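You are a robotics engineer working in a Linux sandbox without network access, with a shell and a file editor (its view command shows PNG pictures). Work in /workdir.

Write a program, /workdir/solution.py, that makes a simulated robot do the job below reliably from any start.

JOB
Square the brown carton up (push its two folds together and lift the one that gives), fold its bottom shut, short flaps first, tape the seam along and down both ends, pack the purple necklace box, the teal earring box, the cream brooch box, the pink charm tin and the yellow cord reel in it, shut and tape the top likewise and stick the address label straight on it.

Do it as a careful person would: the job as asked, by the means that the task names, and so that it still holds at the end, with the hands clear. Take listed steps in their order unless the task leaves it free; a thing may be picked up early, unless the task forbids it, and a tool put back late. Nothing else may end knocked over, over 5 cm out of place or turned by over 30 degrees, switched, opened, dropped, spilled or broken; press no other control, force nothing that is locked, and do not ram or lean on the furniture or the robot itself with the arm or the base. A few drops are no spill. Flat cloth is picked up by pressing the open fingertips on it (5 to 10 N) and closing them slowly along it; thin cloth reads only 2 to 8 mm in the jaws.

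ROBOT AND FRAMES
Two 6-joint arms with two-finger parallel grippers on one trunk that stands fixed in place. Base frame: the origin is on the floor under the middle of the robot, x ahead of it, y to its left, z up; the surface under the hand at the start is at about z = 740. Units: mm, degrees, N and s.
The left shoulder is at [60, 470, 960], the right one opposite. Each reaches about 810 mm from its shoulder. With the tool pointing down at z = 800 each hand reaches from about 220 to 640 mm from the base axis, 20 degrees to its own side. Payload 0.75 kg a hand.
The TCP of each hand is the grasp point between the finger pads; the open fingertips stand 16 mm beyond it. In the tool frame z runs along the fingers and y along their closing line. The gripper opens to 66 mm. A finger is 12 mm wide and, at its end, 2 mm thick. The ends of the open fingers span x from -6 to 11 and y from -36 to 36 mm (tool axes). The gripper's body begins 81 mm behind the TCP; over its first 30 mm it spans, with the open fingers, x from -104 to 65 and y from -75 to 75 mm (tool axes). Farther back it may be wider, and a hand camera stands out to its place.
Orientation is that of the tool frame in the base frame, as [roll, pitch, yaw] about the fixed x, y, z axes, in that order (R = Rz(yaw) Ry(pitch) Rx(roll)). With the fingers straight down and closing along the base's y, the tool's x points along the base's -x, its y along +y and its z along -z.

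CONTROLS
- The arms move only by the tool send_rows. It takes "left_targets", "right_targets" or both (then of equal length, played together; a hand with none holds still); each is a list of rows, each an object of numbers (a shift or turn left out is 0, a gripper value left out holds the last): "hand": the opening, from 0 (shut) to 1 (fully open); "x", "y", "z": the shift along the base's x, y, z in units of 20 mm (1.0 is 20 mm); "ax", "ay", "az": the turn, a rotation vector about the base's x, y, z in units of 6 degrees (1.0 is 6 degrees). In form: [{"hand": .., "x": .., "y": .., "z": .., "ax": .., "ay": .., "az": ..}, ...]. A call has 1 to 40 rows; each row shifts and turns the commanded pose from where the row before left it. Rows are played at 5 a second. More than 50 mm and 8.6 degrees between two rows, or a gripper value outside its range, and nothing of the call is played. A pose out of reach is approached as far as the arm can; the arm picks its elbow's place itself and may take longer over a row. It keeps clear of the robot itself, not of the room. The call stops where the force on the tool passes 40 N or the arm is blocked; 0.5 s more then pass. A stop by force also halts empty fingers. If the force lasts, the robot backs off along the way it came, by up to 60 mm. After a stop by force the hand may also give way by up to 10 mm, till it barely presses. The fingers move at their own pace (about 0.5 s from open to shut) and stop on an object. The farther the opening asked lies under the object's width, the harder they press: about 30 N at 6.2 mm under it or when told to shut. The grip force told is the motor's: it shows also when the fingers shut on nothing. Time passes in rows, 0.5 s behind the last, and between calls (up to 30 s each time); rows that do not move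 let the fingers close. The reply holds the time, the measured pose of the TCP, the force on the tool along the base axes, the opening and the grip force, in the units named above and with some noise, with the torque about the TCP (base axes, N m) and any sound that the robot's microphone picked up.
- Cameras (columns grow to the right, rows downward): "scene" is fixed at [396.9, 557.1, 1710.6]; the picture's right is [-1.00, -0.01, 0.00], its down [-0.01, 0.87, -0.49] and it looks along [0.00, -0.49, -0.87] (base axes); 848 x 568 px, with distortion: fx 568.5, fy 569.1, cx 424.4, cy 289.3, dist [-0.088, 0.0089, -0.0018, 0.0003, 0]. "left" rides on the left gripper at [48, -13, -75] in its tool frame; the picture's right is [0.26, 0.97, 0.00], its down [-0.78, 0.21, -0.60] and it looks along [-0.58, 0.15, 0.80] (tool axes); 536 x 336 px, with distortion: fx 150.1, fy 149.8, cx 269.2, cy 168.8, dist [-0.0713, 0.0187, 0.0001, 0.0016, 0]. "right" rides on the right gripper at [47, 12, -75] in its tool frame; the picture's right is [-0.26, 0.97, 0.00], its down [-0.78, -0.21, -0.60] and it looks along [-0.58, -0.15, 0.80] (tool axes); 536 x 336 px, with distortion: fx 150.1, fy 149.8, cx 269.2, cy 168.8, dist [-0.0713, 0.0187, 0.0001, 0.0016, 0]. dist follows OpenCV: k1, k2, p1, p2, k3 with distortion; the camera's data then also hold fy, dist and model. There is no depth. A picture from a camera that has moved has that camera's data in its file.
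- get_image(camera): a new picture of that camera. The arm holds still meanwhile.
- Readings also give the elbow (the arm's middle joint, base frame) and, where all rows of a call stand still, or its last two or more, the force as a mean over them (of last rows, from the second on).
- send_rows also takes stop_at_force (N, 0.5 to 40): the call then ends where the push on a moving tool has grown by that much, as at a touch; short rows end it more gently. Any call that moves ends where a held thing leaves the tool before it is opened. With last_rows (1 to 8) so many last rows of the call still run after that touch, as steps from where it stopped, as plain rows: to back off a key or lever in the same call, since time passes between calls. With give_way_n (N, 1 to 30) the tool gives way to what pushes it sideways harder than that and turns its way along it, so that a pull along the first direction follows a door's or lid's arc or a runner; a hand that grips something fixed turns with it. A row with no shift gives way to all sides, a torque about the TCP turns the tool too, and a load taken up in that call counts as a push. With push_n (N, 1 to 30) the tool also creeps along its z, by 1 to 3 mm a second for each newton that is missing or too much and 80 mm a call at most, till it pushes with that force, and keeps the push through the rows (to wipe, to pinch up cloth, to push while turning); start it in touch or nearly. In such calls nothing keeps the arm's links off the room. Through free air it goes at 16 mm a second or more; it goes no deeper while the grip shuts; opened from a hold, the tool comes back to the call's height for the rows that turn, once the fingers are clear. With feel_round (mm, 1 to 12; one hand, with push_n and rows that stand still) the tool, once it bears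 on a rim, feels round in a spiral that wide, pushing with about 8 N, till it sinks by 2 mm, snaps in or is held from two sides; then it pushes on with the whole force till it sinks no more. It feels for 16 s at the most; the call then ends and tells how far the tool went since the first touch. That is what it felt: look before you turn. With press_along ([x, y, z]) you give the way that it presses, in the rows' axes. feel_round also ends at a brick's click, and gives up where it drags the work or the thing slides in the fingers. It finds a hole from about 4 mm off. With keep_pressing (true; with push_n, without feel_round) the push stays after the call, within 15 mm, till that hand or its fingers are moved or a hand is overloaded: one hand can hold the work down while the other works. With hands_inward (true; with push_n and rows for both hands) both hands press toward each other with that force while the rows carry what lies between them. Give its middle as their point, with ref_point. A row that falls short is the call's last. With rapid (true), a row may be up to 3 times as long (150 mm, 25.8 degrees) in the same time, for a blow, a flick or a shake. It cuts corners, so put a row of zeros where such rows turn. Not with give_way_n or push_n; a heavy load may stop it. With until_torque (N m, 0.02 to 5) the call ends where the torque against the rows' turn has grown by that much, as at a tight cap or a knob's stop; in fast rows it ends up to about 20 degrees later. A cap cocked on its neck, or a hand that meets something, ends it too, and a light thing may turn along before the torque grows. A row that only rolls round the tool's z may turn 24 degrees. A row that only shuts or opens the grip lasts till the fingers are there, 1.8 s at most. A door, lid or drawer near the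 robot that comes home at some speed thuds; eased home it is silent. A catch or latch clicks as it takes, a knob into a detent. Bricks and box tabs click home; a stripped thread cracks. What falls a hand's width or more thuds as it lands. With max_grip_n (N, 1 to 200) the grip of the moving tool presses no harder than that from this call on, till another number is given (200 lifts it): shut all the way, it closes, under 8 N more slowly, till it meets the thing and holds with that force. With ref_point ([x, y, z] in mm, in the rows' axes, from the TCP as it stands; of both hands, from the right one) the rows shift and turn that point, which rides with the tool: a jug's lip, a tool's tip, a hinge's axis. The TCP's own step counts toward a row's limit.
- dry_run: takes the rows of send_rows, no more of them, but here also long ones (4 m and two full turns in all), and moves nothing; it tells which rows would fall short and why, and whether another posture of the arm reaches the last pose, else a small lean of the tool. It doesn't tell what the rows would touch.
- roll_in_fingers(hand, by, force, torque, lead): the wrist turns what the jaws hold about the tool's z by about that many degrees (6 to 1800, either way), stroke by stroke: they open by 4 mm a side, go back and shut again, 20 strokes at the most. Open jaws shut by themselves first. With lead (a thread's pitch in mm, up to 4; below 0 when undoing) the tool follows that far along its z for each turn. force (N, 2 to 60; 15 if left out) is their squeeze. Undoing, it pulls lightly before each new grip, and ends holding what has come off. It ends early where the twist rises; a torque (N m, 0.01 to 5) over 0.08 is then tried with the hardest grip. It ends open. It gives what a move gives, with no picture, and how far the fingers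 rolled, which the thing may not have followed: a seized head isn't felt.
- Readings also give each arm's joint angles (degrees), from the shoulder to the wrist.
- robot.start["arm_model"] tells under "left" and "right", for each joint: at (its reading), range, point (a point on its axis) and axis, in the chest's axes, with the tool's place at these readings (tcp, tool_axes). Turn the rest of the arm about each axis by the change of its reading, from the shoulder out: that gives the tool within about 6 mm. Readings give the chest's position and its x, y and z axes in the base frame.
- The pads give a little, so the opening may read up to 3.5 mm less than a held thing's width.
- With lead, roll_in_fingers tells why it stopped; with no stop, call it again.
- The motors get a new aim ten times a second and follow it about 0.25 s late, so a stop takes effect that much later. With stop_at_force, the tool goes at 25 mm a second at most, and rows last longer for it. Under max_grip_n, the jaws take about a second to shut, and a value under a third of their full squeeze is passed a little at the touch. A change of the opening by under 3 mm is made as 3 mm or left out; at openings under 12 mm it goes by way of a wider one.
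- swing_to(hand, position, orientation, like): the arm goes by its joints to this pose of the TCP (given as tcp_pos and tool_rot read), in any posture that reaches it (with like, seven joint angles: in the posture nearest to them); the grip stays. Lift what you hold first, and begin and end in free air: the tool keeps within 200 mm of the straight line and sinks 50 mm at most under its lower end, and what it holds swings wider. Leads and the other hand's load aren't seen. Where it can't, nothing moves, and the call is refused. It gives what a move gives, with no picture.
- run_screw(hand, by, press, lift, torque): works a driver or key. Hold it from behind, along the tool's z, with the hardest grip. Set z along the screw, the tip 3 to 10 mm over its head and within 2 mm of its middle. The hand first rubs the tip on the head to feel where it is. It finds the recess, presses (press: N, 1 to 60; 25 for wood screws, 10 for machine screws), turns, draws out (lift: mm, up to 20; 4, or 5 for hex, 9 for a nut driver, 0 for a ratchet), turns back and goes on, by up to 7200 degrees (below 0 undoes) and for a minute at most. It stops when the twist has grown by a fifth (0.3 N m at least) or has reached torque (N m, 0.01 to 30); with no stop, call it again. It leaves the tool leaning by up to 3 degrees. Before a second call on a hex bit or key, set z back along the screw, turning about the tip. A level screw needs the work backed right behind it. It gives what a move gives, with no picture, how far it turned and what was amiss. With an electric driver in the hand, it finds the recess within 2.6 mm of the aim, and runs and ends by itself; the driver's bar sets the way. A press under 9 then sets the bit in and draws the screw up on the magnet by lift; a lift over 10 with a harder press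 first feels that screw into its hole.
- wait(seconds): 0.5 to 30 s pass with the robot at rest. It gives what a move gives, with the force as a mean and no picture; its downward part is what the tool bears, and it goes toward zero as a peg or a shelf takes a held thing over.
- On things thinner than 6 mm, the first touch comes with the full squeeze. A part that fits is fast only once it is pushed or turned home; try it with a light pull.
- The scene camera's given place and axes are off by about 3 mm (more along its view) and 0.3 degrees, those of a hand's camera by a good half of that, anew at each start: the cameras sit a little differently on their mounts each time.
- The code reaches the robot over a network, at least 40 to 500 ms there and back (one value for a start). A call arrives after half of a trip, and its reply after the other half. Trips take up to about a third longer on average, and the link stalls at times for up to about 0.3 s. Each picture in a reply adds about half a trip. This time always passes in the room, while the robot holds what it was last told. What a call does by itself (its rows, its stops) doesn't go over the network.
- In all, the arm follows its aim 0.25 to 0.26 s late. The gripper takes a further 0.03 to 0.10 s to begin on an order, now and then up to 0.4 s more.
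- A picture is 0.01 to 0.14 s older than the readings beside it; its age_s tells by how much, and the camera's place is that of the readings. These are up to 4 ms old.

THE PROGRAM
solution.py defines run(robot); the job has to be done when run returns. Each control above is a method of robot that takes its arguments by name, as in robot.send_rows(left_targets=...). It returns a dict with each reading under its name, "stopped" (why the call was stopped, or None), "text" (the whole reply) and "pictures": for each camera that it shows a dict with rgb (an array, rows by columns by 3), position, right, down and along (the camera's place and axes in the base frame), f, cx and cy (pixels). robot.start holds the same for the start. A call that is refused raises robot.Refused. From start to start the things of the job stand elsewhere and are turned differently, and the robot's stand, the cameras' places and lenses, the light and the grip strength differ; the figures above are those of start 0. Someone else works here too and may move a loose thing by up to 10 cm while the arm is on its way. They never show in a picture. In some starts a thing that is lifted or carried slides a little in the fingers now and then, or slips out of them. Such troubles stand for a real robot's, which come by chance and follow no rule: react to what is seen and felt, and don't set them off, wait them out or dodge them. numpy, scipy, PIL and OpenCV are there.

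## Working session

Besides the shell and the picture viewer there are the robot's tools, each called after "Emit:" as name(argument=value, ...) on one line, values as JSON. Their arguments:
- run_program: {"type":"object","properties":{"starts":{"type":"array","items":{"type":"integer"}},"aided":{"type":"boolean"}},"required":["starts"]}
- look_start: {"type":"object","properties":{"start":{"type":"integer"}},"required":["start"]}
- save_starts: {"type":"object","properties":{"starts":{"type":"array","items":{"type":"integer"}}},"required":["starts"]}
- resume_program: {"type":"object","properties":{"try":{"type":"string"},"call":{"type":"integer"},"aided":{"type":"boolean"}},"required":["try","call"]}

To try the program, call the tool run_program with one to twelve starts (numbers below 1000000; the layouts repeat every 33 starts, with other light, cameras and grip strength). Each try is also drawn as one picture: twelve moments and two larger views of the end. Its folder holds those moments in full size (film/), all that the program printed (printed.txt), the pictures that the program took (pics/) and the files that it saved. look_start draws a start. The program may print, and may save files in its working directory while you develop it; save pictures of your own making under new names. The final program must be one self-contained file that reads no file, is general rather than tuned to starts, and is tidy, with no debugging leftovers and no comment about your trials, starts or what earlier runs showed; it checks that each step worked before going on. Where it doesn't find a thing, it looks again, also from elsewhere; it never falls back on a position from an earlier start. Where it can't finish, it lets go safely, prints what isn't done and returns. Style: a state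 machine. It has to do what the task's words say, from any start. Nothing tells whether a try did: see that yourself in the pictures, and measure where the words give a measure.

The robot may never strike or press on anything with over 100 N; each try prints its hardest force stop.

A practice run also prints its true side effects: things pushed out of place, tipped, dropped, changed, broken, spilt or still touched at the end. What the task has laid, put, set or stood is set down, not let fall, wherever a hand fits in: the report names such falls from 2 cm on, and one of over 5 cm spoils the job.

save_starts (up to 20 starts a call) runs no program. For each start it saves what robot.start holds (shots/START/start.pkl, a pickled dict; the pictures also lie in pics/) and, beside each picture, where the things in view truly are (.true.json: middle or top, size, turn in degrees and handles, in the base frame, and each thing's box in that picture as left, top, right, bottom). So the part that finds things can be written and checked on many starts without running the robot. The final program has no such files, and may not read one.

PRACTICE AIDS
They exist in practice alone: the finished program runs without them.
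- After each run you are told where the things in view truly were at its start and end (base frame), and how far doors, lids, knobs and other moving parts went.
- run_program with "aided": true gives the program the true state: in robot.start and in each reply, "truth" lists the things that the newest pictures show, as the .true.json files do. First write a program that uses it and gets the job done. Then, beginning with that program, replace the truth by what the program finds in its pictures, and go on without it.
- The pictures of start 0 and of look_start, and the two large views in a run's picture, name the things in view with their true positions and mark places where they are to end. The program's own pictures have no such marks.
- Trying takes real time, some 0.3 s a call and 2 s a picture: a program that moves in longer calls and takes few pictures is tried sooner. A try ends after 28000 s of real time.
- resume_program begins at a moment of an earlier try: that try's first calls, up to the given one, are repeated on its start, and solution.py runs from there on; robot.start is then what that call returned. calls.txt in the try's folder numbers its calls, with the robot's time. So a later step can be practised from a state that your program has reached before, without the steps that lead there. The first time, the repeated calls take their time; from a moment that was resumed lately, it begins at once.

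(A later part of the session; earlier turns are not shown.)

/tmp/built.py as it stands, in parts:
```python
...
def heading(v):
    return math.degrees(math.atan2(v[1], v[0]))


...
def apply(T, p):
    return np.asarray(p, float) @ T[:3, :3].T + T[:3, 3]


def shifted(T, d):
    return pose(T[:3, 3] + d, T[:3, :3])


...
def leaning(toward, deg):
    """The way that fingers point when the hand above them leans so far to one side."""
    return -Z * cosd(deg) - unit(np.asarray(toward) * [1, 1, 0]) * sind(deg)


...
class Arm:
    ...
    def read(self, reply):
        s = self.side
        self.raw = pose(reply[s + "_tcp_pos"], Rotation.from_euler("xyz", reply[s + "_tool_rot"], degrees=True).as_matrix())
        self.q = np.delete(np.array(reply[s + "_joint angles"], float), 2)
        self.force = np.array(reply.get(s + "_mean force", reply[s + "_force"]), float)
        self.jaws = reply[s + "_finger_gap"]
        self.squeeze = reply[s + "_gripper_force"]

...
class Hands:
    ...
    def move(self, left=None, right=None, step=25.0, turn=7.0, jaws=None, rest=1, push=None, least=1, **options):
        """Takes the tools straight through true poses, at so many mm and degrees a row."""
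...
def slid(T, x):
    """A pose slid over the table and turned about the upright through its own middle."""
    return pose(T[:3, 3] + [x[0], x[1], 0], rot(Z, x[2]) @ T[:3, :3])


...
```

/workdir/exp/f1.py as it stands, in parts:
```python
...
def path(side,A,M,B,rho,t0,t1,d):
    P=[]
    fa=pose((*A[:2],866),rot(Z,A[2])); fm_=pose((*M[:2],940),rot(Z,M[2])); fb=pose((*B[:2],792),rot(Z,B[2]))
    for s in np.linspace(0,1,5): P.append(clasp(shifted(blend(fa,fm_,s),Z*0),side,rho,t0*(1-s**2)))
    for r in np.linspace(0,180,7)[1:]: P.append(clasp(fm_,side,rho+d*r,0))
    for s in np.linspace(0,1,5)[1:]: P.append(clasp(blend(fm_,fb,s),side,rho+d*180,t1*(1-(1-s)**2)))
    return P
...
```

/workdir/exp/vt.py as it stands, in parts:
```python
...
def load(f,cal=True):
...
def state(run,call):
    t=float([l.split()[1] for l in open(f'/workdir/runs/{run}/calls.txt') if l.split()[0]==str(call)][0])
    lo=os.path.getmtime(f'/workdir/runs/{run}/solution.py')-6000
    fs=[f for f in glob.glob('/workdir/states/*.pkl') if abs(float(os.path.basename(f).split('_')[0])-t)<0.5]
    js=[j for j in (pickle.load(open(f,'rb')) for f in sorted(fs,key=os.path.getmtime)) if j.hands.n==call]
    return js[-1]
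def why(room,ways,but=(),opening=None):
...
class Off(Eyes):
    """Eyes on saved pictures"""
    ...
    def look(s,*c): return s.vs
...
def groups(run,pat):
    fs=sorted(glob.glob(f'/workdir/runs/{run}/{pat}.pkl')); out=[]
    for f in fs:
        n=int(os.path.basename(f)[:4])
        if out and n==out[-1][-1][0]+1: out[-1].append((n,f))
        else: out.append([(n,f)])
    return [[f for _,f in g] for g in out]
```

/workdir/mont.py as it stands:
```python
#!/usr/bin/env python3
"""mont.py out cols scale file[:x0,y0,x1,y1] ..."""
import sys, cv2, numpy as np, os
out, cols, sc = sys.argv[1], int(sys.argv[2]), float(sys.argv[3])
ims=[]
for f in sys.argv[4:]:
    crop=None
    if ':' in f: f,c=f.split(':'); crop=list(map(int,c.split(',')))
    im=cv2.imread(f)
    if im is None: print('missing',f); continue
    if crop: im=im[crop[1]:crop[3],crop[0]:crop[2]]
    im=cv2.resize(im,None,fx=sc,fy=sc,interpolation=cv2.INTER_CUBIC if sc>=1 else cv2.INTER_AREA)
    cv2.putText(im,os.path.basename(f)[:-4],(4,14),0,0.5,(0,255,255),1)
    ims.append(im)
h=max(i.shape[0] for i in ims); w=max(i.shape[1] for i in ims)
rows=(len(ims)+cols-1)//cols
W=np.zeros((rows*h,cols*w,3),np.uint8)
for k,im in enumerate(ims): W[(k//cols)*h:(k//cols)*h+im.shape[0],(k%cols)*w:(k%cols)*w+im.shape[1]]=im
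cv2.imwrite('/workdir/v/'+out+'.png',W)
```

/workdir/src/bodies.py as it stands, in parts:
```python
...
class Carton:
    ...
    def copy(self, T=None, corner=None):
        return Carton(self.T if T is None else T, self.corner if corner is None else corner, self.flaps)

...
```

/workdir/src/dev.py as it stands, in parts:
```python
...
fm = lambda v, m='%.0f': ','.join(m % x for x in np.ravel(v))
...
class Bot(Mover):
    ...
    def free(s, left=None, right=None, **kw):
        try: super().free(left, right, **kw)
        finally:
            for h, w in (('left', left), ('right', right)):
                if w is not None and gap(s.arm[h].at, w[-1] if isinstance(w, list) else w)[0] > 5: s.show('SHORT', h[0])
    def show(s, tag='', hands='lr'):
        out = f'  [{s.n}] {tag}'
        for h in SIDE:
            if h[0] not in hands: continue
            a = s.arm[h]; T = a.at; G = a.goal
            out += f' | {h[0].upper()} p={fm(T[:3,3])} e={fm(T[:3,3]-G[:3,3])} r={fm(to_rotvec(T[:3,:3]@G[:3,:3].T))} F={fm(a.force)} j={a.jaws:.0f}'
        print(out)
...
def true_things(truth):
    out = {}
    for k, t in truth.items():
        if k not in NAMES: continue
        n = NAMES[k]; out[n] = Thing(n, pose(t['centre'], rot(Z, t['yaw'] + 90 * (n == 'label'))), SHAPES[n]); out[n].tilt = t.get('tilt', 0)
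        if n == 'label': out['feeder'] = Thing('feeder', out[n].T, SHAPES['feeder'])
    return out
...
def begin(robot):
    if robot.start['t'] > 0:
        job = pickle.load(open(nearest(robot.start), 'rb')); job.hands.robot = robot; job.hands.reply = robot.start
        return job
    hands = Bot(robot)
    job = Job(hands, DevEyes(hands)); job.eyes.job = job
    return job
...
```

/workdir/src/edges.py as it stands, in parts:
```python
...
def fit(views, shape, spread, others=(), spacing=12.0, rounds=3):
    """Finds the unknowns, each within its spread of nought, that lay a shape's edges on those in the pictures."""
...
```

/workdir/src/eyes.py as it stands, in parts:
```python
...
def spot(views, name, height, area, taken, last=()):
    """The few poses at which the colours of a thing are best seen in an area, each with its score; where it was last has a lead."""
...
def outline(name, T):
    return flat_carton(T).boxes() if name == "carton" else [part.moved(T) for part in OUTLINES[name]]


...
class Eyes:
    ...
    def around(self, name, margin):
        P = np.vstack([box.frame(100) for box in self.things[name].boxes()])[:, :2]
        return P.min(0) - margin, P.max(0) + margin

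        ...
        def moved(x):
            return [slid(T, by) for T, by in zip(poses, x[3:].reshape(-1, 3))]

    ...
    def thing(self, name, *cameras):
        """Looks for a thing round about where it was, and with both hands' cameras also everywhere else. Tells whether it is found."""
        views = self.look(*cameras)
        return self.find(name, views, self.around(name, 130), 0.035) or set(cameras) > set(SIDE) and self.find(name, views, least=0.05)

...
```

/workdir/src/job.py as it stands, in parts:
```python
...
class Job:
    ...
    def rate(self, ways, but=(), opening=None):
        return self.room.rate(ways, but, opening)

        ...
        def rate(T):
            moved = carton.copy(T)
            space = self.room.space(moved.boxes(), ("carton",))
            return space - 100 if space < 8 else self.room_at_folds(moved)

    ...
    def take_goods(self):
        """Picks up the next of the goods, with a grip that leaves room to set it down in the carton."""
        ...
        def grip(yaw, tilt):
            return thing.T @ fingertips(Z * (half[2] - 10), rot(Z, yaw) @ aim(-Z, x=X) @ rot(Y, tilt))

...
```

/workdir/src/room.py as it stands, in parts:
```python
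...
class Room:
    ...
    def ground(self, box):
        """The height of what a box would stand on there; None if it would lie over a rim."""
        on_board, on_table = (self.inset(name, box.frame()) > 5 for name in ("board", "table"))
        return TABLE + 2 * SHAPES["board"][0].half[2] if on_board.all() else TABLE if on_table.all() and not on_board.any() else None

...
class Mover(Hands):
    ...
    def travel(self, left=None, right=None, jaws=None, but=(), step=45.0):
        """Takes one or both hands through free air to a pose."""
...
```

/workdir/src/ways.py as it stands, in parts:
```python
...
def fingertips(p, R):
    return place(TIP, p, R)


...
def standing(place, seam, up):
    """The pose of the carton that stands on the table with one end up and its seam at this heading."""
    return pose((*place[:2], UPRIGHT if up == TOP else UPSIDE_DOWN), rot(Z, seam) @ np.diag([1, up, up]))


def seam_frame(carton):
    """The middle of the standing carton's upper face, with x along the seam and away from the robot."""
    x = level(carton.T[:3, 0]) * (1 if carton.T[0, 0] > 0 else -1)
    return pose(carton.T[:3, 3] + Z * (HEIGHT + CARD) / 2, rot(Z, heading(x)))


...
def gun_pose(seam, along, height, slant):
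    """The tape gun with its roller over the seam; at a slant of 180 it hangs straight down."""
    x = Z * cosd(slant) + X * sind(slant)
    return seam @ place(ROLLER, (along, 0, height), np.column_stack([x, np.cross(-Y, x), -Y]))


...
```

```bash
cd /workdir; cat src/bodies.py; sed -n 95,174p src/geom.py
```

```text
from geom import *

# ---------------------------------------------------------------- shapes

TABLE = 740.0
CARD, LENGTH, WIDTH, HEIGHT, FLAP = 3.5, 220.0, 150.0, 101.0, 76.5
WALLS = ("front", "left", "back", "right")
SHORT, LONG = ("left", "right"), ("front", "back")
BOTTOM, TOP = -1, 1
OPEN = 66.0
TIP = vec(0, 0, 16)


@functools.lru_cache(None)
def unit_edges(counts, drum):
    """For a box of half size one: points on its edges, the way each edge runs, and the normals of the faces that meet there."""
    marks = [(2 * np.arange(count) + 1) / max(count, 1) - 1 for count in counts]
    if drum:
        rows = [(out + Z * z, np.cross(Z, out), out, Z * z) for a in np.linspace(0, 360, 3 * counts[0], endpoint=False)
                for out in [rot(Z, a) @ X] for z in (1, -1)]
        rows += [(rot(Z, a) @ X + Z * z, Z, rot(Z, a - 4) @ X, rot(Z, a + 4) @ X) for a in range(0, 360, 8) for z in marks[2]]
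    else:
        rows = [(way * s + u * a + v * b, way, u * a, v * b) for k in range(3) for way, u, v in [np.roll(np.eye(3), -k, 0)]
                for s in marks[k] for a in (1, -1) for b in (1, -1)]
    return np.array(rows).reshape(-1, 4, 3)


class Box:
    """A block, or a drum round its z axis: its middle and axes, and its size."""

    def __init__(self, T, size, name="", drum=False):
        self.T, self.half, self.name, self.drum = T, np.asarray(size, float) / 2, name, drum

    def moved(self, T, name=None):
        return Box(T @ self.T, 2 * self.half, self.name if name is None else name, self.drum)

    def distance(self, P):
        local = (P - self.T[:3, 3]) @ self.T[:3, :3]
        if self.drum:
            d = np.stack([np.hypot(local[..., 0], local[..., 1]), np.abs(local[..., 2])], -1) - self.half[1:]
        else:
            d = np.abs(local) - self.half
        return np.sqrt((np.maximum(d, 0) ** 2).sum(-1)) + np.minimum(d.max(-1), 0)

    def frame(self, step=12.0):
        """Points along its edges."""
        if self.drum:
            a = np.linspace(0, 2 * np.pi, math.ceil(2 * np.pi * self.half[0] / step), endpoint=False)
            P = np.vstack([np.column_stack([np.cos(a), np.sin(a), np.full(len(a), z)]) for z in (-1, 0, 1)]) * self.half
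        else:
            axes = [np.linspace(-h, h, math.ceil(2 * h / step) + 1) for h in self.half]
            P = np.stack(np.meshgrid(*axes), -1).reshape(-1, 3)
            P = P[(np.abs(P) > self.half - 1e-6).sum(1) >= 2]
        return apply(self.T, P)

    def hides(self, eye, P, shrink=0.3):
        """Which points lie behind it or in it, as seen from somewhere."""
        half = np.maximum(self.half - shrink, 0.01)
        origin = (eye - self.T[:3, 3]) @ self.T[:3, :3]
        ways = (P - eye) @ self.T[:3, :3] + 1e-9
        enter, leave = np.sort([(-half - origin) / ways, (half - origin) / ways], axis=0)
        if self.drum:
            square = (ways[:, :2] ** 2).sum(1)
            middle = -(ways[:, :2] @ origin[:2]) / square
            chord = np.sqrt(np.maximum(middle ** 2 - (origin[:2] @ origin[:2] - half[0] ** 2) / square, 0))
            enter[:, 0], leave[:, 0] = middle - chord, middle + chord
        return np.maximum(enter.max(1), 0) < np.minimum(leave.min(1), 1)


def block(x, y, z, T=np.eye(4), name="", drum=False):
    """A box between limits along the axes of a frame."""
    limits = np.array([x, y, z], float)
    return Box(T @ pose(limits.mean(1)), limits[:, 1] - limits[:, 0], name, drum)


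def beam(a, b, width):
    return Box(pose((a + b) / 2, aim(b - a, x=vec(0.1, 0.2, 1))), (width, width, np.linalg.norm(b - a)), drum=True)


class Thing:
    """A rigid thing: its pose, and its parts in its own frame."""

    def __init__(self, name, T, parts=None):
        self.name, self.T, self.parts = name, T, parts or SHAPES[name]

    def boxes(self, T=None):
        return [part.moved(self.T if T is None else T, self.name) for part in self.parts]


ROLLER, ROLLER_RADIUS = vec(141.5, -50, 0), 11.5
SHAPES = {
    "necklace box": [Box(np.eye(4), (125, 50, 28))],
    "earring box": [Box(np.eye(4), (52, 46, 32))],
    "brooch box": [Box(np.eye(4), (56, 50, 30))],
    "charm tin": [Box(np.eye(4), (48, 48, 35), drum=True)],
    "cord reel": [Box(np.eye(4), (46, 46, 36), drum=True)],
    "board": [Box(np.eye(4), (190, 300, 11))],
    "gun": [block((-152, -23), (-27.5, -6.5), (-14, 14)), block((-17, 90), (-44.5, 62.5), (-24, 24), drum=True),
            block((129.8, 153.2), (-62.2, -38.8), (-27, 26), drum=True), block((-1.5, 74.5), (-29, 47), (24, 24.6), drum=True),
            block((85, 140), (-52, -22), (-29, 25)), block((-40, 90), (-30, 26), (-29, -25))],
    "feeder": [block((-33, 85), (-60, 60), (-75, -1))],
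    "label": [Box(np.eye(4), (114, 76, 0.2))],
    "easel": [block((0, 297), (-210, 210), (-4, 0), pose(R=rot(Y, -62))), block((20, 200), (-205, 205), (0, 30))],
    "table": [block((0, 800), (-600, 600), (-30, 0))],
    "side wall": [block((-700, 800), (-900, -610), (-140, 1000))],
    "odds and ends": [block((555, 800), (-600, 600), (0, 110))],
}
GOODS = tuple(SHAPES)[:5]


class Carton:
    """The carton: x runs along it to the left wall, y to the back wall and z to its top."""

    name = "carton"

    def __init__(self, T, corner=2.0, flaps=None):
        self.T, self.corner = T, corner
        self.flaps = dict(flaps or {(end, wall): 0.0 for end in (BOTTOM, TOP) for wall in WALLS})

    def copy(self, T=None, corner=None):
        return Carton(self.T if T is None else T, self.corner if corner is None else corner, self.flaps)

    def stands(self):
        return abs(self.T[2, 2]) > 0.7

    def settled(self):
        """The same carton, resting on the table."""
        out = self.copy()
        if not self.stands():
            down = self.wall(self.facing(-Z))[:3, 1]
            out.T = pose(self.T[:3, 3], from_rotvec(np.degrees(np.cross(down, -Z))) @ self.T[:3, :3])
        out.T = shifted(out.T, Z * (TABLE - min(box.T[2, 3] - np.abs(box.T[2, :3]) @ box.half for box in out.boxes())))
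        return out

    @staticmethod
    def span(wall):
        return (LENGTH, HEIGHT) if wall in LONG else (WIDTH, HEIGHT - 2 * CARD)

    def wall(self, wall):
        """The middle of a wall: y points out of the carton and z to its top."""
        across = vec(-cosd(self.corner), sind(self.corner), 0)
        sign = 1 if wall in ("left", "back") else -1
        out, middle = (Y, across * WIDTH / 2) if wall in LONG else (np.cross(across, Z), X * LENGTH / 2)
        return self.T @ pose(sign * (middle + out * CARD / 2), aim(Z, y=sign * out))

    def facing(self, way, among=WALLS):
        """The wall whose outside looks most nearly that way."""
        return max(among, key=lambda wall: self.wall(wall)[:3, 1] @ way)

    def flap(self, end, wall, angle=None):
        """The middle of a flap's crease: y points out of its outer face and z to its free edge."""
        angle = self.flaps[end, wall] if angle is None else angle
        return self.wall(wall) @ pose(end * Z * self.span(wall)[1] / 2, aim(end * Z, y=Y) @ rot(X, angle))

    def boxes(self):
        out = [Box(self.wall(w), (self.span(w)[0], CARD, self.span(w)[1]), f"carton {w} wall") for w in WALLS]
        return out + [Box(self.flap(e, w) @ pose(Z * FLAP / 2), (self.span(w)[0] - 2 * CARD, CARD, FLAP),
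                          f"carton {w} {'top' if e == TOP else 'bottom'} flap") for e, w in self.flaps]


FINGER_SLICES = [[z] + [np.interp(z, (-72, -36, 16), size) for size in ((-27, -27, -4), (23, 23, 9), (5, 3, 0), (26, 24, 2))]
                 for z in (16, 10, 3, -4, -12, -22, -36, -48, -60, -72)]
FINGER = np.array([[x, y, z] for z, x0, x1, y0, y1 in FINGER_SLICES for x in (x0, x1) for y in (y0, y1)])
PALM = [block((-35, 25), (-75, 75), (-108, -72)), block((40, 60), (-23, 23), (-88, -65)),
        block((-40, 28), (-32, 32), (-165, -108)), block((-25, 25), (-35, 35), (-222, -165)),
        block((-21, 21), (-22, 22), (-33, 0), pose((-82.5, 0, -102), rot(Y, 25))), block((-75, -35), (-22, 22), (-140, -105))]
PALM_POINTS = np.vstack([box.frame(16) for box in PALM])


def fingers(opening):
    return np.vstack([(FINGER + [0, opening / 2, 0]) * [1, s, 1] for s in (1, -1)])


def finger_boxes(opening):
    return [block((x0, x1), sorted((s * opening / 2, s * (opening / 2 + thick))), z)
            for s in (1, -1) for x0, x1, thick, z in ((-27, 23, 25, (-72, -20)), (-17, 17, 14, (-20, 0)), (-9, 12, 7, (0, 16)))]
    return pose(np.asarray(p, float) - R @ np.asarray(local, float), R)


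def gap(A, B):
    """Distance and angle between two poses."""
    return np.linalg.norm(B[:3, 3] - A[:3, 3]), np.linalg.norm(to_rotvec(B[:3, :3] @ A[:3, :3].T))


def blend(A, B, s):
    R = from_rotvec(s * to_rotvec(B[:3, :3] @ A[:3, :3].T)) @ A[:3, :3]
    return pose(A[:3, 3] + s * (B[:3, 3] - A[:3, 3]), R)


# ---------------------------------------------------------------- arm kinematics

SIDE = {"left": 1.0, "right": -1.0}
JOINT_LO = vec(-175, -104, 2, -175, -105, -175)
JOINT_HI = vec(175, 70, 178, 175, 126, 175)
UPPER, FORE, HAND = math.hypot(60, 300), 300.0, 200.0
UPPER_LEAN = math.degrees(math.atan2(60, 300))
TOOL_AT_ZERO = np.array([[0, 0, 1], [0, 1, 0], [-1, 0, 0]], float)


def shoulder(side):
    return vec(60, 470 * SIDE[side], 960)


def turns(axis, deg):
    """Rotation matrices about x, y or z (0, 1, 2) for an array of angles."""
    a = np.radians(deg)
    i, j = (axis + 1) % 3, (axis + 2) % 3
    R = np.zeros(np.shape(a) + (3, 3))
    R[..., axis, axis] = 1
    R[..., i, i] = R[..., j, j] = np.cos(a)
    R[..., j, i] = np.sin(a)
    R[..., i, j] = -R[..., j, i]
    return R


def forward(side, q):
    """Tool pose, elbow and wrist for six joint angles, or for many rows of them."""
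    m = -SIDE[side]
    R = turns(2, m * q[..., 0]) @ turns(1, q[..., 1])
    elbow = shoulder(side) + R @ vec(60, 0, 300)
    R = R @ turns(1, q[..., 2] - 90)
    wrist = elbow + FORE * R[..., 0]
    R = R @ turns(0, m * q[..., 3]) @ turns(1, q[..., 4]) @ turns(0, m * q[..., 5])
    T = np.zeros(q.shape[:-1] + (4, 4))
    T[..., :3, :3], T[..., :3, 3], T[..., 3, 3] = R @ TOOL_AT_ZERO, wrist + HAND * R[..., 0], 1
    return T, elbow, wrist


def inverse(side, T):
    """Joint angles for a tool pose, with the elbow up and the wrist bent forward; None if out of reach."""
    m = -SIDE[side]
    w = T[:3, 3] - HAND * T[:3, 2] - shoulder(side)
    d = np.linalg.norm(w)
    if not 60 < d < UPPER + FORE:
        return None
    yaw = heading(w)
    lift = math.degrees(math.acos((UPPER ** 2 + d * d - FORE ** 2) / (2 * UPPER * d)))
    inner = math.degrees(math.acos((UPPER ** 2 + FORE ** 2 - d * d) / (2 * UPPER * FORE)))
    q1 = 90 - math.degrees(math.asin(w[2] / d)) - lift - UPPER_LEAN
    q2 = 180 - inner + UPPER_LEAN
    M = (rot(Z, yaw) @ rot(Y, q1 + q2 - 90)).T @ T[:3, :3] @ TOOL_AT_ZERO.T
    b = math.degrees(math.acos(np.clip(M[0, 0], -1, 1)))
    a = math.degrees(math.atan2(M[1, 0], -M[2, 0]))
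    c = math.degrees(math.atan2(M[0, 1], M[0, 2]))
    return vec(m * yaw, q1, q2, m * a, b, m * c)


def jacobian(side, q):
    """Tool twist (mm, degrees) for one degree of each joint."""
    m = -SIDE[side]
    T, elbow, wrist = forward(side, q)
    pitch = rot(Z, m * q[0]) @ Y
    fore = unit(wrist - elbow)
    axes = [m * Z, pitch, pitch, m * fore, rot(fore, m * q[3]) @ pitch, m * T[:3, 2]]
    points = [shoulder(side), shoulder(side), elbow, wrist, wrist, wrist]
    return np.array([np.r_[np.radians(np.cross(a, T[:3, 3] - p)), a] for a, p in zip(axes, points)]).T
```

```bash
cd /workdir/exp; cat > u1.py <<'E'
from vt import *
j=state('108_start35',195)
c0=j.carton
def tape_room(j,c,detail=False):
    S=seam_frame(c)
    way=[(RIM+30,40,190),(RIM+25,0,FAR_SLANT),(RIM+25,-38,FAR_SLANT),(RIM-10,10,FAR_SLANT),(104,16,172),(22,12,163),(-100,15,150),(-100,15,138),(6-RIM,16,132),(-RIM-4,8,NEAR_SLANT),(-RIM-8,-46,NEAR_SLANT),(-RIM-25,-25,132),(-RIM-30,20,142),(-RIM-10,60,155)]
    P=[gun_pose(S,*p)@GUN_GRIP for p in way]
    r=j.rate({'right':P},('carton',),20)
    a=max(j.rate({'left':[shifted(T,Z*85),T]},('carton',),OPEN) for lean in (25,30,35) for T in [S@fingertips((-60,0,0),aim(leaning(-X,lean),x=X))])
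    T=S@fingertips((0,56,0),aim(leaning(Y,37),x=-Y)); b=j.rate({'left':[shifted(T,Z*25),T]},('carton',),OPEN)
    if detail: print(why(j.room,{'right':P},('carton',),20))
    return r,a,b
for end in (BOTTOM,TOP):
  print(end)
  for d in ((0,0),(15,0),(-15,0),(0,15),(0,-15),(30,0),(-30,0),(0,30),(0,-30)):
    print(d,*('%4.0f/%3.0f/%3.0f'%tuple(np.maximum(tape_room(j,c0.copy(standing(WORK+d,SEAM+a,end))),-99)) for a in (-12,-8,-5,-3,0,3,5,8,12)))
for a in (-8,0,8): tape_room(j,c0.copy(standing(WORK,SEAM+a,BOTTOM)),1)
for a in (-8,0,8): tape_room(j,c0.copy(standing(WORK,SEAM+a,TOP)),1)
E
python3 u1.py
```

```text
-1
(0, 0)  -99/ 16/-99    2/ 23/ -7   11/ 28/ -2   17/ 29/  1   17/ 32/  6   10/ 34/ 11    4/ 36/ 14   -3/ 36/ 18  -99/ 31/ 24
(15, 0)  -99/ 13/-99    3/ 20/-99   12/ 25/ -7   18/ 28/ -4   11/ 31/  1    3/ 34/  5   -2/ 35/  8  -99/ 33/ 13  -99/ 29/ 19
(-15, 0)  -99/ 19/ -7    1/ 25/ -1   10/ 28/  3   16/ 30/  7   24/ 32/ 11   16/ 35/ 16   11/ 36/ 19    3/ 37/ 23   -7/ 33/ 29
(0, 15)  -99/ 15/-99   -5/ 22/ -2    4/ 26/  3   10/ 28/  6   16/ 30/ 11    8/ 34/ 15    3/ 36/ 18   -5/ 37/ 23  -99/ 38/ 29
(0, -15)   -2/ 17/-99    9/ 23/-99   18/ 28/ -7   24/ 31/ -4   19/ 33/  1   11/ 34/  6    6/ 32/  9   -1/ 29/ 13  -99/ 25/ 19
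(30, 0)  -99/ 11/-99    3/ 18/-99   13/ 23/-99   12/ 26/-99    4/ 30/ -5   -4/ 34/ -0  -99/ 34/  3  -99/ 31/  7  -99/ 27/ 13
(-30, 0)  -99/ 21/ -2    0/ 26/  4    9/ 29/  9   15/ 30/ 12   24/ 34/ 16   23/ 37/ 21   18/ 37/ 24   10/ 39/ 28    0/ 35/ 34
(0, 30)  -99/ 14/ -3  -99/ 22/  3   -3/ 25/  8    3/ 26/ 11   12/ 30/ 15    6/ 34/ 20    1/ 36/ 23   -7/ 39/ 28  -99/ 39/ 34
(0, -30)    5/ 17/-99   16/ 23/-99   25/ 28/-99   28/ 31/-99   20/ 30/ -4   13/ 28/  1    8/ 26/  4    0/ 22/  8  -99/ 18/ 14
1
(0, 0)   -1/ 16/ -6   11/ 22/  1   19/ 24/  6   21/ 26/  9   20/ 30/ 14   18/ 33/ 18   17/ 32/ 20    9/ 33/ 22   -1/ 32/ 24
(15, 0)   -0/ 14/-99   12/ 21/ -5   19/ 24/  0   22/ 25/  3   20/ 28/  8   16/ 32/ 13   10/ 31/ 16    3/ 32/ 20   -8/ 31/ 22
(-15, 0)   -2/ 19/ -0   10/ 22/  6   18/ 25/ 11   20/ 28/ 14   21/ 32/ 19   19/ 34/ 21   18/ 33/ 22   16/ 33/ 24    6/ 33/ 27
(0, 15)  -99/ 15/ -1    4/ 20/  6   13/ 23/ 11   18/ 26/ 14   21/ 30/ 19   19/ 33/ 21   15/ 34/ 22    7/ 34/ 24   -3/ 34/ 26
(0, -15)    7/ 17/-99   18/ 23/ -4   20/ 26/  1   21/ 27/  4   19/ 30/  9   17/ 31/ 13   16/ 31/ 16   11/ 31/ 20    1/ 30/ 22
(30, 0)    0/ 13/-99   12/ 18/-99   19/ 23/ -6   21/ 25/ -2   17/ 27/  2    9/ 30/  7    3/ 31/ 10   -4/ 31/ 15  -99/ 30/ 20
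(-30, 0)   -3/ 19/  5    9/ 23/ 12   17/ 28/ 16   19/ 30/ 19   20/ 32/ 21   19/ 34/ 23   18/ 34/ 24   16/ 34/ 26   13/ 33/ 28
(0, 30)  -99/ 15/  4   -4/ 18/ 11    6/ 22/ 15   12/ 25/ 19   19/ 29/ 21   19/ 31/ 23   13/ 32/ 24    5/ 34/ 26   -5/ 35/ 28
(0, -30)   14/ 17/-99   19/ 24/-99   20/ 28/ -5   20/ 29/ -1   18/ 31/  3   16/ 30/  8   16/ 30/ 11   13/ 29/ 16    3/ 27/ 20
{'ease r': (2, 9)}
{}
{'ease r': (-3, 1)}
{'ease r': (11, 9)}
{}
{'ease r': (9, 1)}
```

```bash
cd /workdir/exp; cat > u2.py <<'E'
from vt import *
for run in sorted(glob.glob('/workdir/runs/10[478]_start*')):
    L=open(run+'/log.txt').read().split('\n')
    for i,l in enumerate(L):
        if 'bring near' in l:
            print(run[-12:],l[:100],'|',L[i+1][:60]); n=int(l.split(']')[0].split('[')[1])
            g=[g for g in groups(os.path.basename(run),'0*take_goods') if int(os.path.basename(g[0])[:4])>n][0]
            vs=[load(f) for f in g]; e=Off(vs); name=l.split('near ')[1].split(' -')[0].split(' 0')[0]; t=true_things(e.truth)[name].T; T=e.things[name].T
            a=e.arm['left']
            print('    seen',fm(T[:3,3]),'%.0f'%heading(T[:3,0]),'true in seen',fm((inv(T)@e.G@t)[:3,3],'%.1f'),'tip in seen',fm(apply(inv(T)@a.at,TIP),'%.1f'),'goal',fm(apply(inv(T)@a.goal,TIP),'%.1f'),'q',fm(a.q))
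E
python3 u2.py; sed -n 362,372p ../runs/108_start46/calls.txt | cut -c1-200;  cd ../runs/108_start46; python3 ../../mont.py m 2 1 0367s* 0368l* 
```

```text
/104_start16     [428] bring near necklace box -0.1,-0.3,-0.9 5.2 470.0,470.0,754.0 7.8 | [438] t=855 shift_goods
    seen 685,268,765 57 true in seen 1.2,-0.1,0.0 tip in seen -25.6,-2.5,57.7 goal -25.0,0.0,54.7 q 21,57,43,-4,62,81
/104_start20     [349] bring near necklace box 0.1,0.3,-0.9 8.3 440.0,470.0,754.0 5.6 | [359] t=714 shift_goods
    seen 672,267,765 59 true in seen 0.4,0.0,0.0 tip in seen 3.0,-0.9,54.4 goal 0.0,0.0,54.6 q 18,55,48,1,58,-103
/104_start23     [426] bring near necklace box -0.0,0.3,-1.0 13.0 320.0,260.0,754.0 6.8 | [437] t=880 shift_goods
    seen 644,285,765 76 true in seen -0.2,0.5,0.0 tip in seen 2.3,0.1,56.4 goal -0.0,-0.0,55.4 q 18,49,57,-3,59,-86
/107_start13     [349] bring near necklace box -0.2,0.4,-0.9 6.5 530.0,470.0,754.0 9.1 | [358] t=836 shift_goods
    seen 714,301,765 104 true in seen 0.9,0.2,0.0 tip in seen 25.0,0.3,57.1 goal 25.0,-0.0,54.2 q 12,56,47,1,54,-68
/107_start25     [492] bring near charm tin -0.3,-0.1,-0.9 10.8 530.0,350.0,768.5 18.1 | [503] t=1057 shift_goods
    seen 685,348,768 -1 true in seen -1.0,0.2,-0.5 tip in seen 0.9,2.2,63.0 goal -0.0,0.0,60.9 q 11,51,52,0,57,14
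/107_start30     [490] bring near charm tin -0.3,-0.0,-1.0 7.5 530.0,380.0,768.5 23.7 | [500] t=1024 shift_goods
    seen 679,379,768 -1 true in seen -0.8,1.4,-0.5 tip in seen 2.5,1.5,61.2 goal 0.0,0.0,61.2 q 8,53,47,0,64,7
/108_start38     [336] bring near necklace box 0.0,0.3,-1.0 4.3 350.0,290.0,754.0 7.8 | [345] t=767 shift_goods
    seen 680,336,765 71 true in seen 0.7,0.4,0.0 tip in seen -24.9,-1.8,56.5 goal -25.0,-0.0,55.4 q 14,56,43,1,64,-98
/108_start46     [364] bring near necklace box -0.2,0.4,-0.9 5.9 320.0,260.0,754.0 5.9 | take_goods: a finger has come down on the necklace box
    seen 715,303,765 104 true in seen -0.6,1.3,0.0 tip in seen 23.2,-0.3,55.5 goal 25.0,0.0,54.2 q 12,57,45,1,55,-68
/108_start46     [391] bring near necklace box -0.2,0.4,-0.9 5.8 320.0,260.0,754.0 5.9 | take_goods: a finger has come down on the necklace box
    seen 715,302,765 104 true in seen -0.5,0.4,0.0 tip in seen 23.9,0.5,55.6 goal 25.0,-0.0,54.2 q 12,57,46,1,54,-67
/108_start46     [418] bring near necklace box -0.2,0.4,-0.9 5.7 320.0,260.0,754.0 5.9 | take_goods: a finger has come down on the necklace box
    seen 715,302,765 104 true in seen -0.1,0.7,0.0 tip in seen 24.2,1.9,56.2 goal 25.0,-0.0,54.2 q 12,56,46,1,55,-67
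/108_start46     [445] bring near necklace box -0.2,0.4,-0.9 5.7 320.0,260.0,754.0 5.9 | take_goods: a finger has come down on the necklace box
    seen 715,302,765 104 true in seen -0.1,0.7,0.0 tip in seen 22.9,0.3,56.2 goal 25.0,-0.0,54.2 q 12,57,45,1,55,-67
/108_start46     [473] bring near necklace box -0.2,0.4,-0.9 5.5 320.0,260.0,754.0 5.9 |   [480] SHORT | L p=708,326,811 e=4,-1,11 r=-0,-1,0 F=14,-3,
    seen 716,301,765 104 true in seen 0.5,1.1,0.0 tip in seen 22.9,-2.7,57.3 goal 25.0,0.0,54.2 q 12,57,44,1,55,-67
/108_start46     [504] bring near necklace box -0.2,0.4,-0.9 1.5 320.0,260.0,754.0 5.9 | take_goods: a finger has come down on the necklace box
    seen 725,300,765 104 true in seen -0.1,1.0,0.0 tip in seen 25.0,0.1,55.9 goal 25.0,-0.0,54.2 q 12,60,38,2,58,-68
362 799.4 s wait
363 799.6 s get_image
364 800.0 s get_image
365 803.3 s send_rows
366 804.5 s wait
367 804.7 s get_image
368 805.1 s get_image
369 806.8 s send_rows
370 808.5 s send_rows
371 809.5 s send_rows
372 811.2 s send_rows
missing 0367s_take_goods.pkl
missing 0368l_take_goods.pkl
```

View /workdir/v/m.png

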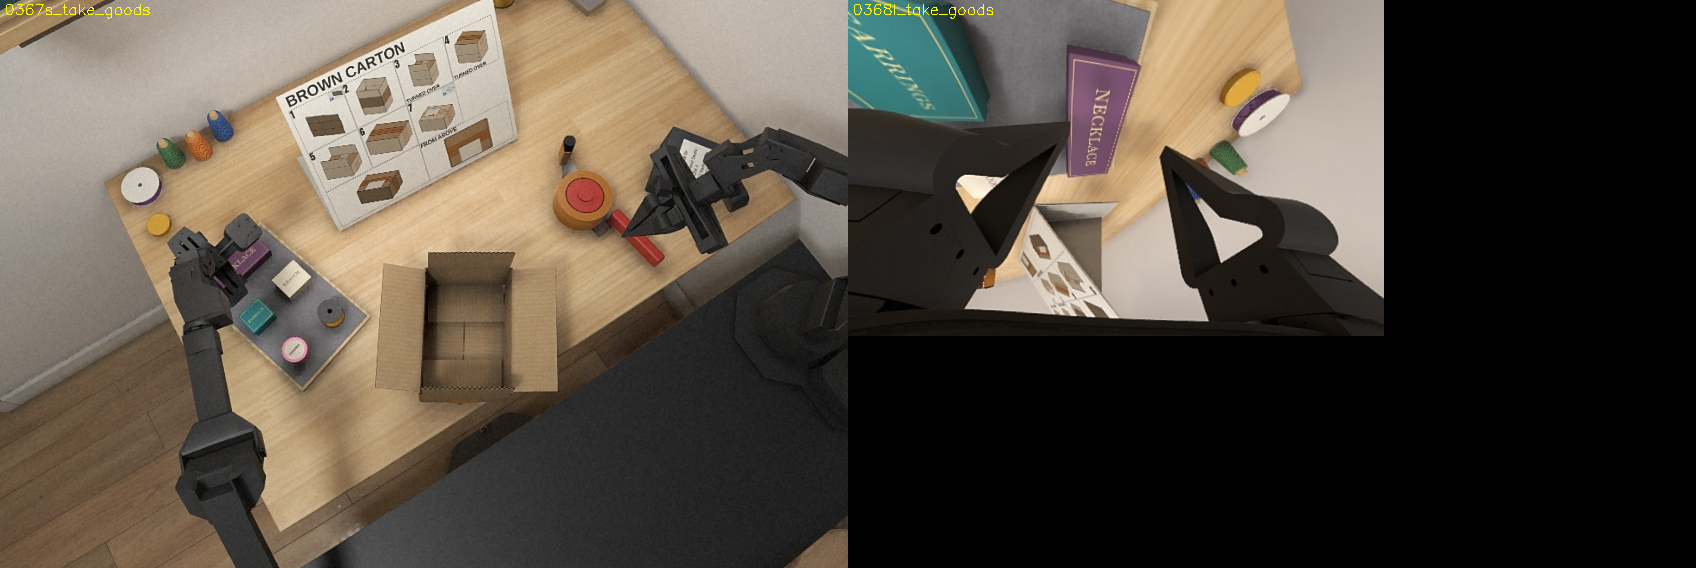

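```bash
cd /workdir; cat src/stub.txt; cat > solution.py <<'E'
import sys; sys.path[:0]=['/workdir/src','/workdir/exp']
from vt import *
def run(robot):
    j=begin(robot); h=j.hands; a=j.arm['left']
    def pick(thing,grip):
        h.travel(left=shifted(grip, Z * 55), jaws={"left": OPEN})
        h.free(left=shifted(grip, Z * 22), step=12)
        print(why(j.room,{'left':[grip]},(),OPEN))
        for up in (22,16,12,8,4,0,-4,-8):
            h.move(left=shifted(grip,Z*up),step=6,rest=3); h.show(str(up),'l')
            print('   tips',*(fm(apply(inv(thing.T)@a.at,TIP+Y*y),'%.1f') for y in (33,-33)))
        j.eyes.look('scene','left')
        h.grip(left=0,max_grip_n=14,rest=6); h.show('shut','l'); j.eyes.look('scene','left'); print(j.eyes.truth['purple necklace box'])
        raise KeyError
    j.pick=pick
    try: j.take_goods()
    except KeyError: pass
E
```

```text
import sys; sys.path[:0]=['/workdir/src','/workdir/exp']
from dev import *
def run(robot):
    out=sys.stdout; sys.stdout=open('log.txt','w',buffering=1)
    j=begin(robot); drive(j)
    sys.stdout=out; print(j.state, j.taped, len(j.packed), j.labelled)
```

Emit:
resume_program(try="108_start46", call=360, aided=true)

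```text
start 46: the program ran to its end; ended at 825 s after 22 calls; force stops 0; side effects: order board is still touched; order necklace is still touched; picture: runs/109_start46/film.png
truly, at the start (base frame, mm): purple necklace box middle [709.0, 307.0, 765.0], turned -75.0 degrees; brown carton inside top [380.0, 13.0, 818.0], turned -93.0 degrees; teal earring box middle [599.0, 322.0, 767.0], turned -75.0 degrees; cream brooch box middle [628.0, 233.0, 766.0], turned -75.0 degrees; pink charm tin middle [504.0, 292.0, 768.0], turned -72.0 degrees; yellow cord reel middle [533.0, 202.0, 769.0], turned -72.0 degrees; address label middle [393.0, -562.0, 815.0], turned -56.0 degrees; brown carton back bottom flap middle [328.0, -135.0, 751.0], turned to 0.0 degrees (shut 90.0, open 0.0); brown carton back wall middle [417.0, -139.0, 751.0], turned to 178.0 degrees (shut 90.0, open 0.0); brown carton left bottom flap middle [341.0, 50.0, 748.0], turned to 0.0 degrees (shut 90.0, open 0.0); brown carton front bottom flap middle [336.0, 15.0, 742.0], turned to 0.0 degrees (shut 90.0, open 0.0); brown carton left wall middle [426.0, 46.0, 748.0], turned to 2.0 degrees (shut 90.0, open 0.0); brown carton left top flap middle [511.0, 41.0, 748.0], turned to 0.0 degrees (shut 90.0, open 0.0); brown carton back top flap middle [505.0, -144.0, 751.0], turned to 0.0 degrees (shut 90.0, open 0.0); grey project board middle [609.0, 275.0, 745.0], turned -72.0 degrees; brown carton front top flap middle [513.0, 6.0, 742.0], turned to 0.0 degrees (shut 90.0, open 0.0)
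truly, at the end (base frame, mm): brown carton middle [322.0, -47.0, 792.0], turned 146.0 degrees; purple necklace box middle [715.0, 307.0, 765.0], turned -75.0 degrees; brown carton inside top [365.0, 16.0, 748.0], turned 146.0 degrees; teal earring box middle [604.0, 323.0, 767.0], turned -76.0 degrees; cream brooch box middle [632.0, 233.0, 766.0], turned -75.0 degrees; pink charm tin middle [508.0, 293.0, 768.0], turned -73.0 degrees; yellow cord reel middle [536.0, 203.0, 769.0], turned -73.0 degrees; address label middle [393.0, -562.0, 815.0], turned -56.0 degrees; grey project board middle [614.0, 275.0, 745.0], turned -73.0 degrees; beeswax cake middle [885.0, 410.0, 747.0], turned 90.0 degrees; brown carton front top flap middle [301.0, -76.0, 857.0], turned to -69.3 degrees (shut 90.0, open 0.0); ribbon reel middle [980.0, 405.0, 751.0], turned 90.0 degrees; orange thread cone middle [990.0, 263.0, 778.0], turned 90.0 degrees; brown carton left top flap middle [455.0, -45.0, 877.0], turned to 0.0 degrees (shut 90.0, open 0.0); green thread cone middle [1005.0, 320.0, 778.0], turned 90.0 degrees; blue thread cone middle [1007.0, 205.0, 778.0], turned 90.0 degrees
truly, parts that move: brown carton back bottom flap turns from 90 (shut) to 0 (open) degrees: 0 at the start, -1.7 to 90.6 on the way, 90.4 at the end; brown carton back wall turns from 90 (shut) to 0 (open) degrees: 178 at the start, 45 to 178 on the way, 92.5 at the end; brown carton left bottom flap turns from 90 (shut) to 0 (open) degrees: 0 at the start, -1.1 to 159.5 on the way, 92.2 at the end; brown carton front bottom flap turns from 90 (shut) to 0 (open) degrees: 0 at the start, -1.7 to 90.4 on the way, 90.2 at the end; brown carton left wall turns from 90 (shut) to 0 (open) degrees: 2 at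 the start, 2 to 135 on the way, 87.5 at the end; brown carton left top flap turns from 90 (shut) to 0 (open) degrees: 0 at the start, 0 to 0 on the way, 0 at the end; brown carton back top flap turns from 90 (shut) to 0 (open) degrees: 0 at the start, -118.8 to 3 on the way, -70.6 at the end; brown carton front top flap turns from 90 (shut) to 0 (open) degrees: 0 at the start, -116.8 to 4.3 on the way, -69.3 at the end
    [364] bring near necklace box -0.2,0.4,-0.9 6.0 320.0,260.0,754.0 5.9
{'ease l': (6, 0), 'table l': (9, 0), 'board l': (-2, 0), 'necklace box l': (5, 0), 'earring box l': (10, 0)}
  [368] 22 | L p=703,329,802 e=1,-0,1 r=-0,-0,0 F=31,-7,-6 j=66
   tips 24.9,-31.7,35.0 24.5,29.2,9.6
  [369] 16 | L p=701,329,793 e=-1,-0,-1 r=0,0,0 F=-12,2,3 j=66
   tips 25.2,-30.0,26.3 25.1,31.1,1.3
  [370] 12 | L p=702,329,792 e=0,-0,1 r=-0,-0,0 F=2,-1,5 j=66
   tips 24.9,-30.8,25.0 24.8,30.2,-0.3
  [371] 8 | L p=702,328,788 e=1,-0,1 r=-0,-0,0 F=3,-1,5 j=66
   tips 24.7,-31.0,20.7 24.5,29.9,-4.5
  [372] 4 | L p=702,329,785 e=1,0,3 r=-0,-0,0 F=1,-1,6 j=66
   tips 24.9,-31.2,18.5 24.7,29.7,-6.8
  [373] 0 | L p=703,329,785 e=1,-0,7 r=-0,-0,0 F=-6,1,10 j=66
   tips 24.7,-31.7,18.5 24.4,29.2,-6.9
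  [374] -4 | L p=703,329,785 e=1,-0,10 r=-0,-1,0 F=-20,4,13 j=66
   tips 24.6,-31.8,18.3 24.3,29.1,-7.2
  [375] -8 | L p=703,328,785 e=2,-0,14 r=-0,-1,0 F=-29,6,18 j=66
   tips 24.4,-32.1,18.2 24.1,28.7,-7.5
  [379] shut | L p=706,327,783 e=4,-1,13 r=-0,-1,0 F=-7,1,13 j=54
{'name': 'purple necklace box', 'centre': [715.0, 307.0, 765.0], 'size': [125.0, 50.0, 28.0], 'yaw': -75.0, 'tilt': 0, 'foot_top_z': [751.0, 779.0]}
```

```bash
cd /workdir/exp; cat > u3.py <<'E'
from vt import *
import eyes as E_
from multiprocessing import Pool
def one(run):
    out=[]
    for g in groups(run,'0*take_goods'):
        vs=[load(f) for f in g]; e=Off(vs); th=true_things(e.truth); c=e.things['carton']
        left=[n for n in GOODS if np.any(np.abs(apply(inv(c.T),e.things[n].T[:3,3]))>(110,75,50))]
        if not left or left[0] not in th or len(vs)!=2: continue
        name=left[0]; t=e.G@th[name].T
        if np.linalg.norm((t-e.things[name].T)[:2,3])>8: continue
        others=e.others(name); height=TABLE+SHAPES[name][0].half[2]+11; good=[]; bad=[]
        for T,col in spot(vs,name,height,e.around(name,130),[b for b in others if b.name!='board'],[e.things[name].T]):
            if e.room.ground(SHAPES[name][0].moved(T))==TABLE if 'table' in e.things else False: T[2,3]=TABLE+SHAPES[name][0].half[2]
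            s=fit(vs,lambda x: outline(name,slid(T,x)),(12,12,10),others,10)
            (good if np.linalg.norm((slid(T,s.x)-t)[:2,3])<7 else bad).append((col*s.share,col,s.share))
        out.append((run,vs[-1].name[:4],name,np.exp(vs[-1].table)-12,max(good,default=(0,0,0)),max(bad,default=(0,0,0)),max([b[2] for b in bad],default=0)))
    return out
if __name__=='__main__':
    runs=[os.path.basename(r) for r in sorted(glob.glob('/workdir/runs/10[478]_start*'))]
    with Pool(2) as p: R=sum(p.map(one,runs),[])
    pickle.dump(R,open('u3.pkl','wb'))
    for n in GOODS:
        Q=[r for r in R if r[2]==n]
        print(n,len(Q),'good col',fm(np.percentile([r[4][1] for r in Q],(0,5,50)),'%.2f'),'share',fm(np.percentile([r[4][2] for r in Q],(0,5,50)),'%.2f'),'bad col',fm(np.percentile([r[5][1] for r in Q],(50,95,100)),'%.2f'),'share',fm(np.percentile([r[6] for r in Q],(50,95,100)),'%.2f'))
    for r in sorted(R,key=lambda r:r[4][0]/max(r[5][0],0.035))[:24]: print(r[0],r[1],r[2],fm(r[3]),fm(r[4],'%.2f'),fm(r[5],'%.2f'))
E
time OMP_NUM_THREADS=1 python3 u3.py
```

```text
necklace box 86 good col 0.26,0.64,0.90 share 0.15,0.17,0.26 bad col 0.00,0.00,0.00 share 0.00,0.00,0.00
earring box 66 good col 0.14,0.25,1.00 share 0.11,0.15,0.25 bad col 0.00,0.00,0.00 share 0.00,0.00,0.00
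brooch box 60 good col 0.20,0.48,1.00 share 0.22,0.25,0.34 bad col 0.00,0.00,0.38 share 0.00,0.00,0.06
charm tin 82 good col 0.14,0.18,0.88 share 0.10,0.12,0.18 bad col 0.00,0.21,0.41 share 0.00,0.06,0.08
cord reel 67 good col 0.14,0.21,0.69 share 0.23,0.25,0.36 bad col 0.34,0.67,0.68 share 0.05,0.16,0.17
108_start65 0433 earring box 254,254,253 0.02,0.14,0.11 0.00,0.00,0.00
108_start65 0646 charm tin 254,254,249 0.02,0.14,0.12 0.01,0.14,0.08
108_start65 0601 charm tin 254,254,244 0.02,0.15,0.12 0.01,0.14,0.07
108_start65 0610 charm tin 254,254,238 0.02,0.17,0.13 0.01,0.13,0.07
108_start65 0556 charm tin 254,254,237 0.02,0.17,0.13 0.01,0.17,0.06
108_start65 0746 cord reel 255,255,236 0.08,0.21,0.36 0.11,0.65,0.17
108_start65 0721 cord reel 254,255,231 0.07,0.19,0.36 0.10,0.68,0.15
108_start65 0565 charm tin 255,255,237 0.02,0.18,0.13 0.01,0.17,0.05
108_start65 0783 cord reel 254,254,241 0.03,0.14,0.25 0.05,0.52,0.10
108_start65 0547 charm tin 254,254,241 0.02,0.18,0.13 0.01,0.13,0.07
108_start65 0696 cord reel 255,255,243 0.07,0.21,0.33 0.09,0.66,0.14
108_start65 0843 cord reel 254,255,251 0.08,0.21,0.39 0.10,0.68,0.15
108_start65 0688 cord reel 254,254,242 0.08,0.22,0.36 0.10,0.66,0.15
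108_start65 0754 cord reel 254,255,241 0.08,0.23,0.36 0.11,0.67,0.16
108_start65 0818 cord reel 254,254,253 0.08,0.23,0.37 0.10,0.67,0.16
108_start65 0458 earring box 254,254,235 0.03,0.20,0.16 0.00,0.00,0.00
108_start65 0592 charm tin 254,254,229 0.03,0.25,0.13 0.01,0.15,0.05
108_start40 0462 charm tin 235,183,128 0.03,0.33,0.10 0.01,0.21,0.03
108_start65 0637 charm tin 254,254,230 0.03,0.24,0.14 0.01,0.16,0.05
108_start65 0483 earring box 254,254,233 0.04,0.24,0.15 0.00,0.00,0.00
108_start65 0779 cord reel 254,255,242 0.08,0.23,0.36 0.08,0.65,0.12
108_start65 0655 charm tin 254,254,222 0.04,0.28,0.14 0.01,0.16,0.04
108_start65 0659 charm tin 254,254,205 0.04,0.28,0.15 0.01,0.15,0.04
108_start65 0398 necklace box 254,254,242 0.04,0.26,0.16 0.00,0.00,0.00
real	0m29.577s
user	0m55.222s
sys	0m0.749s
```

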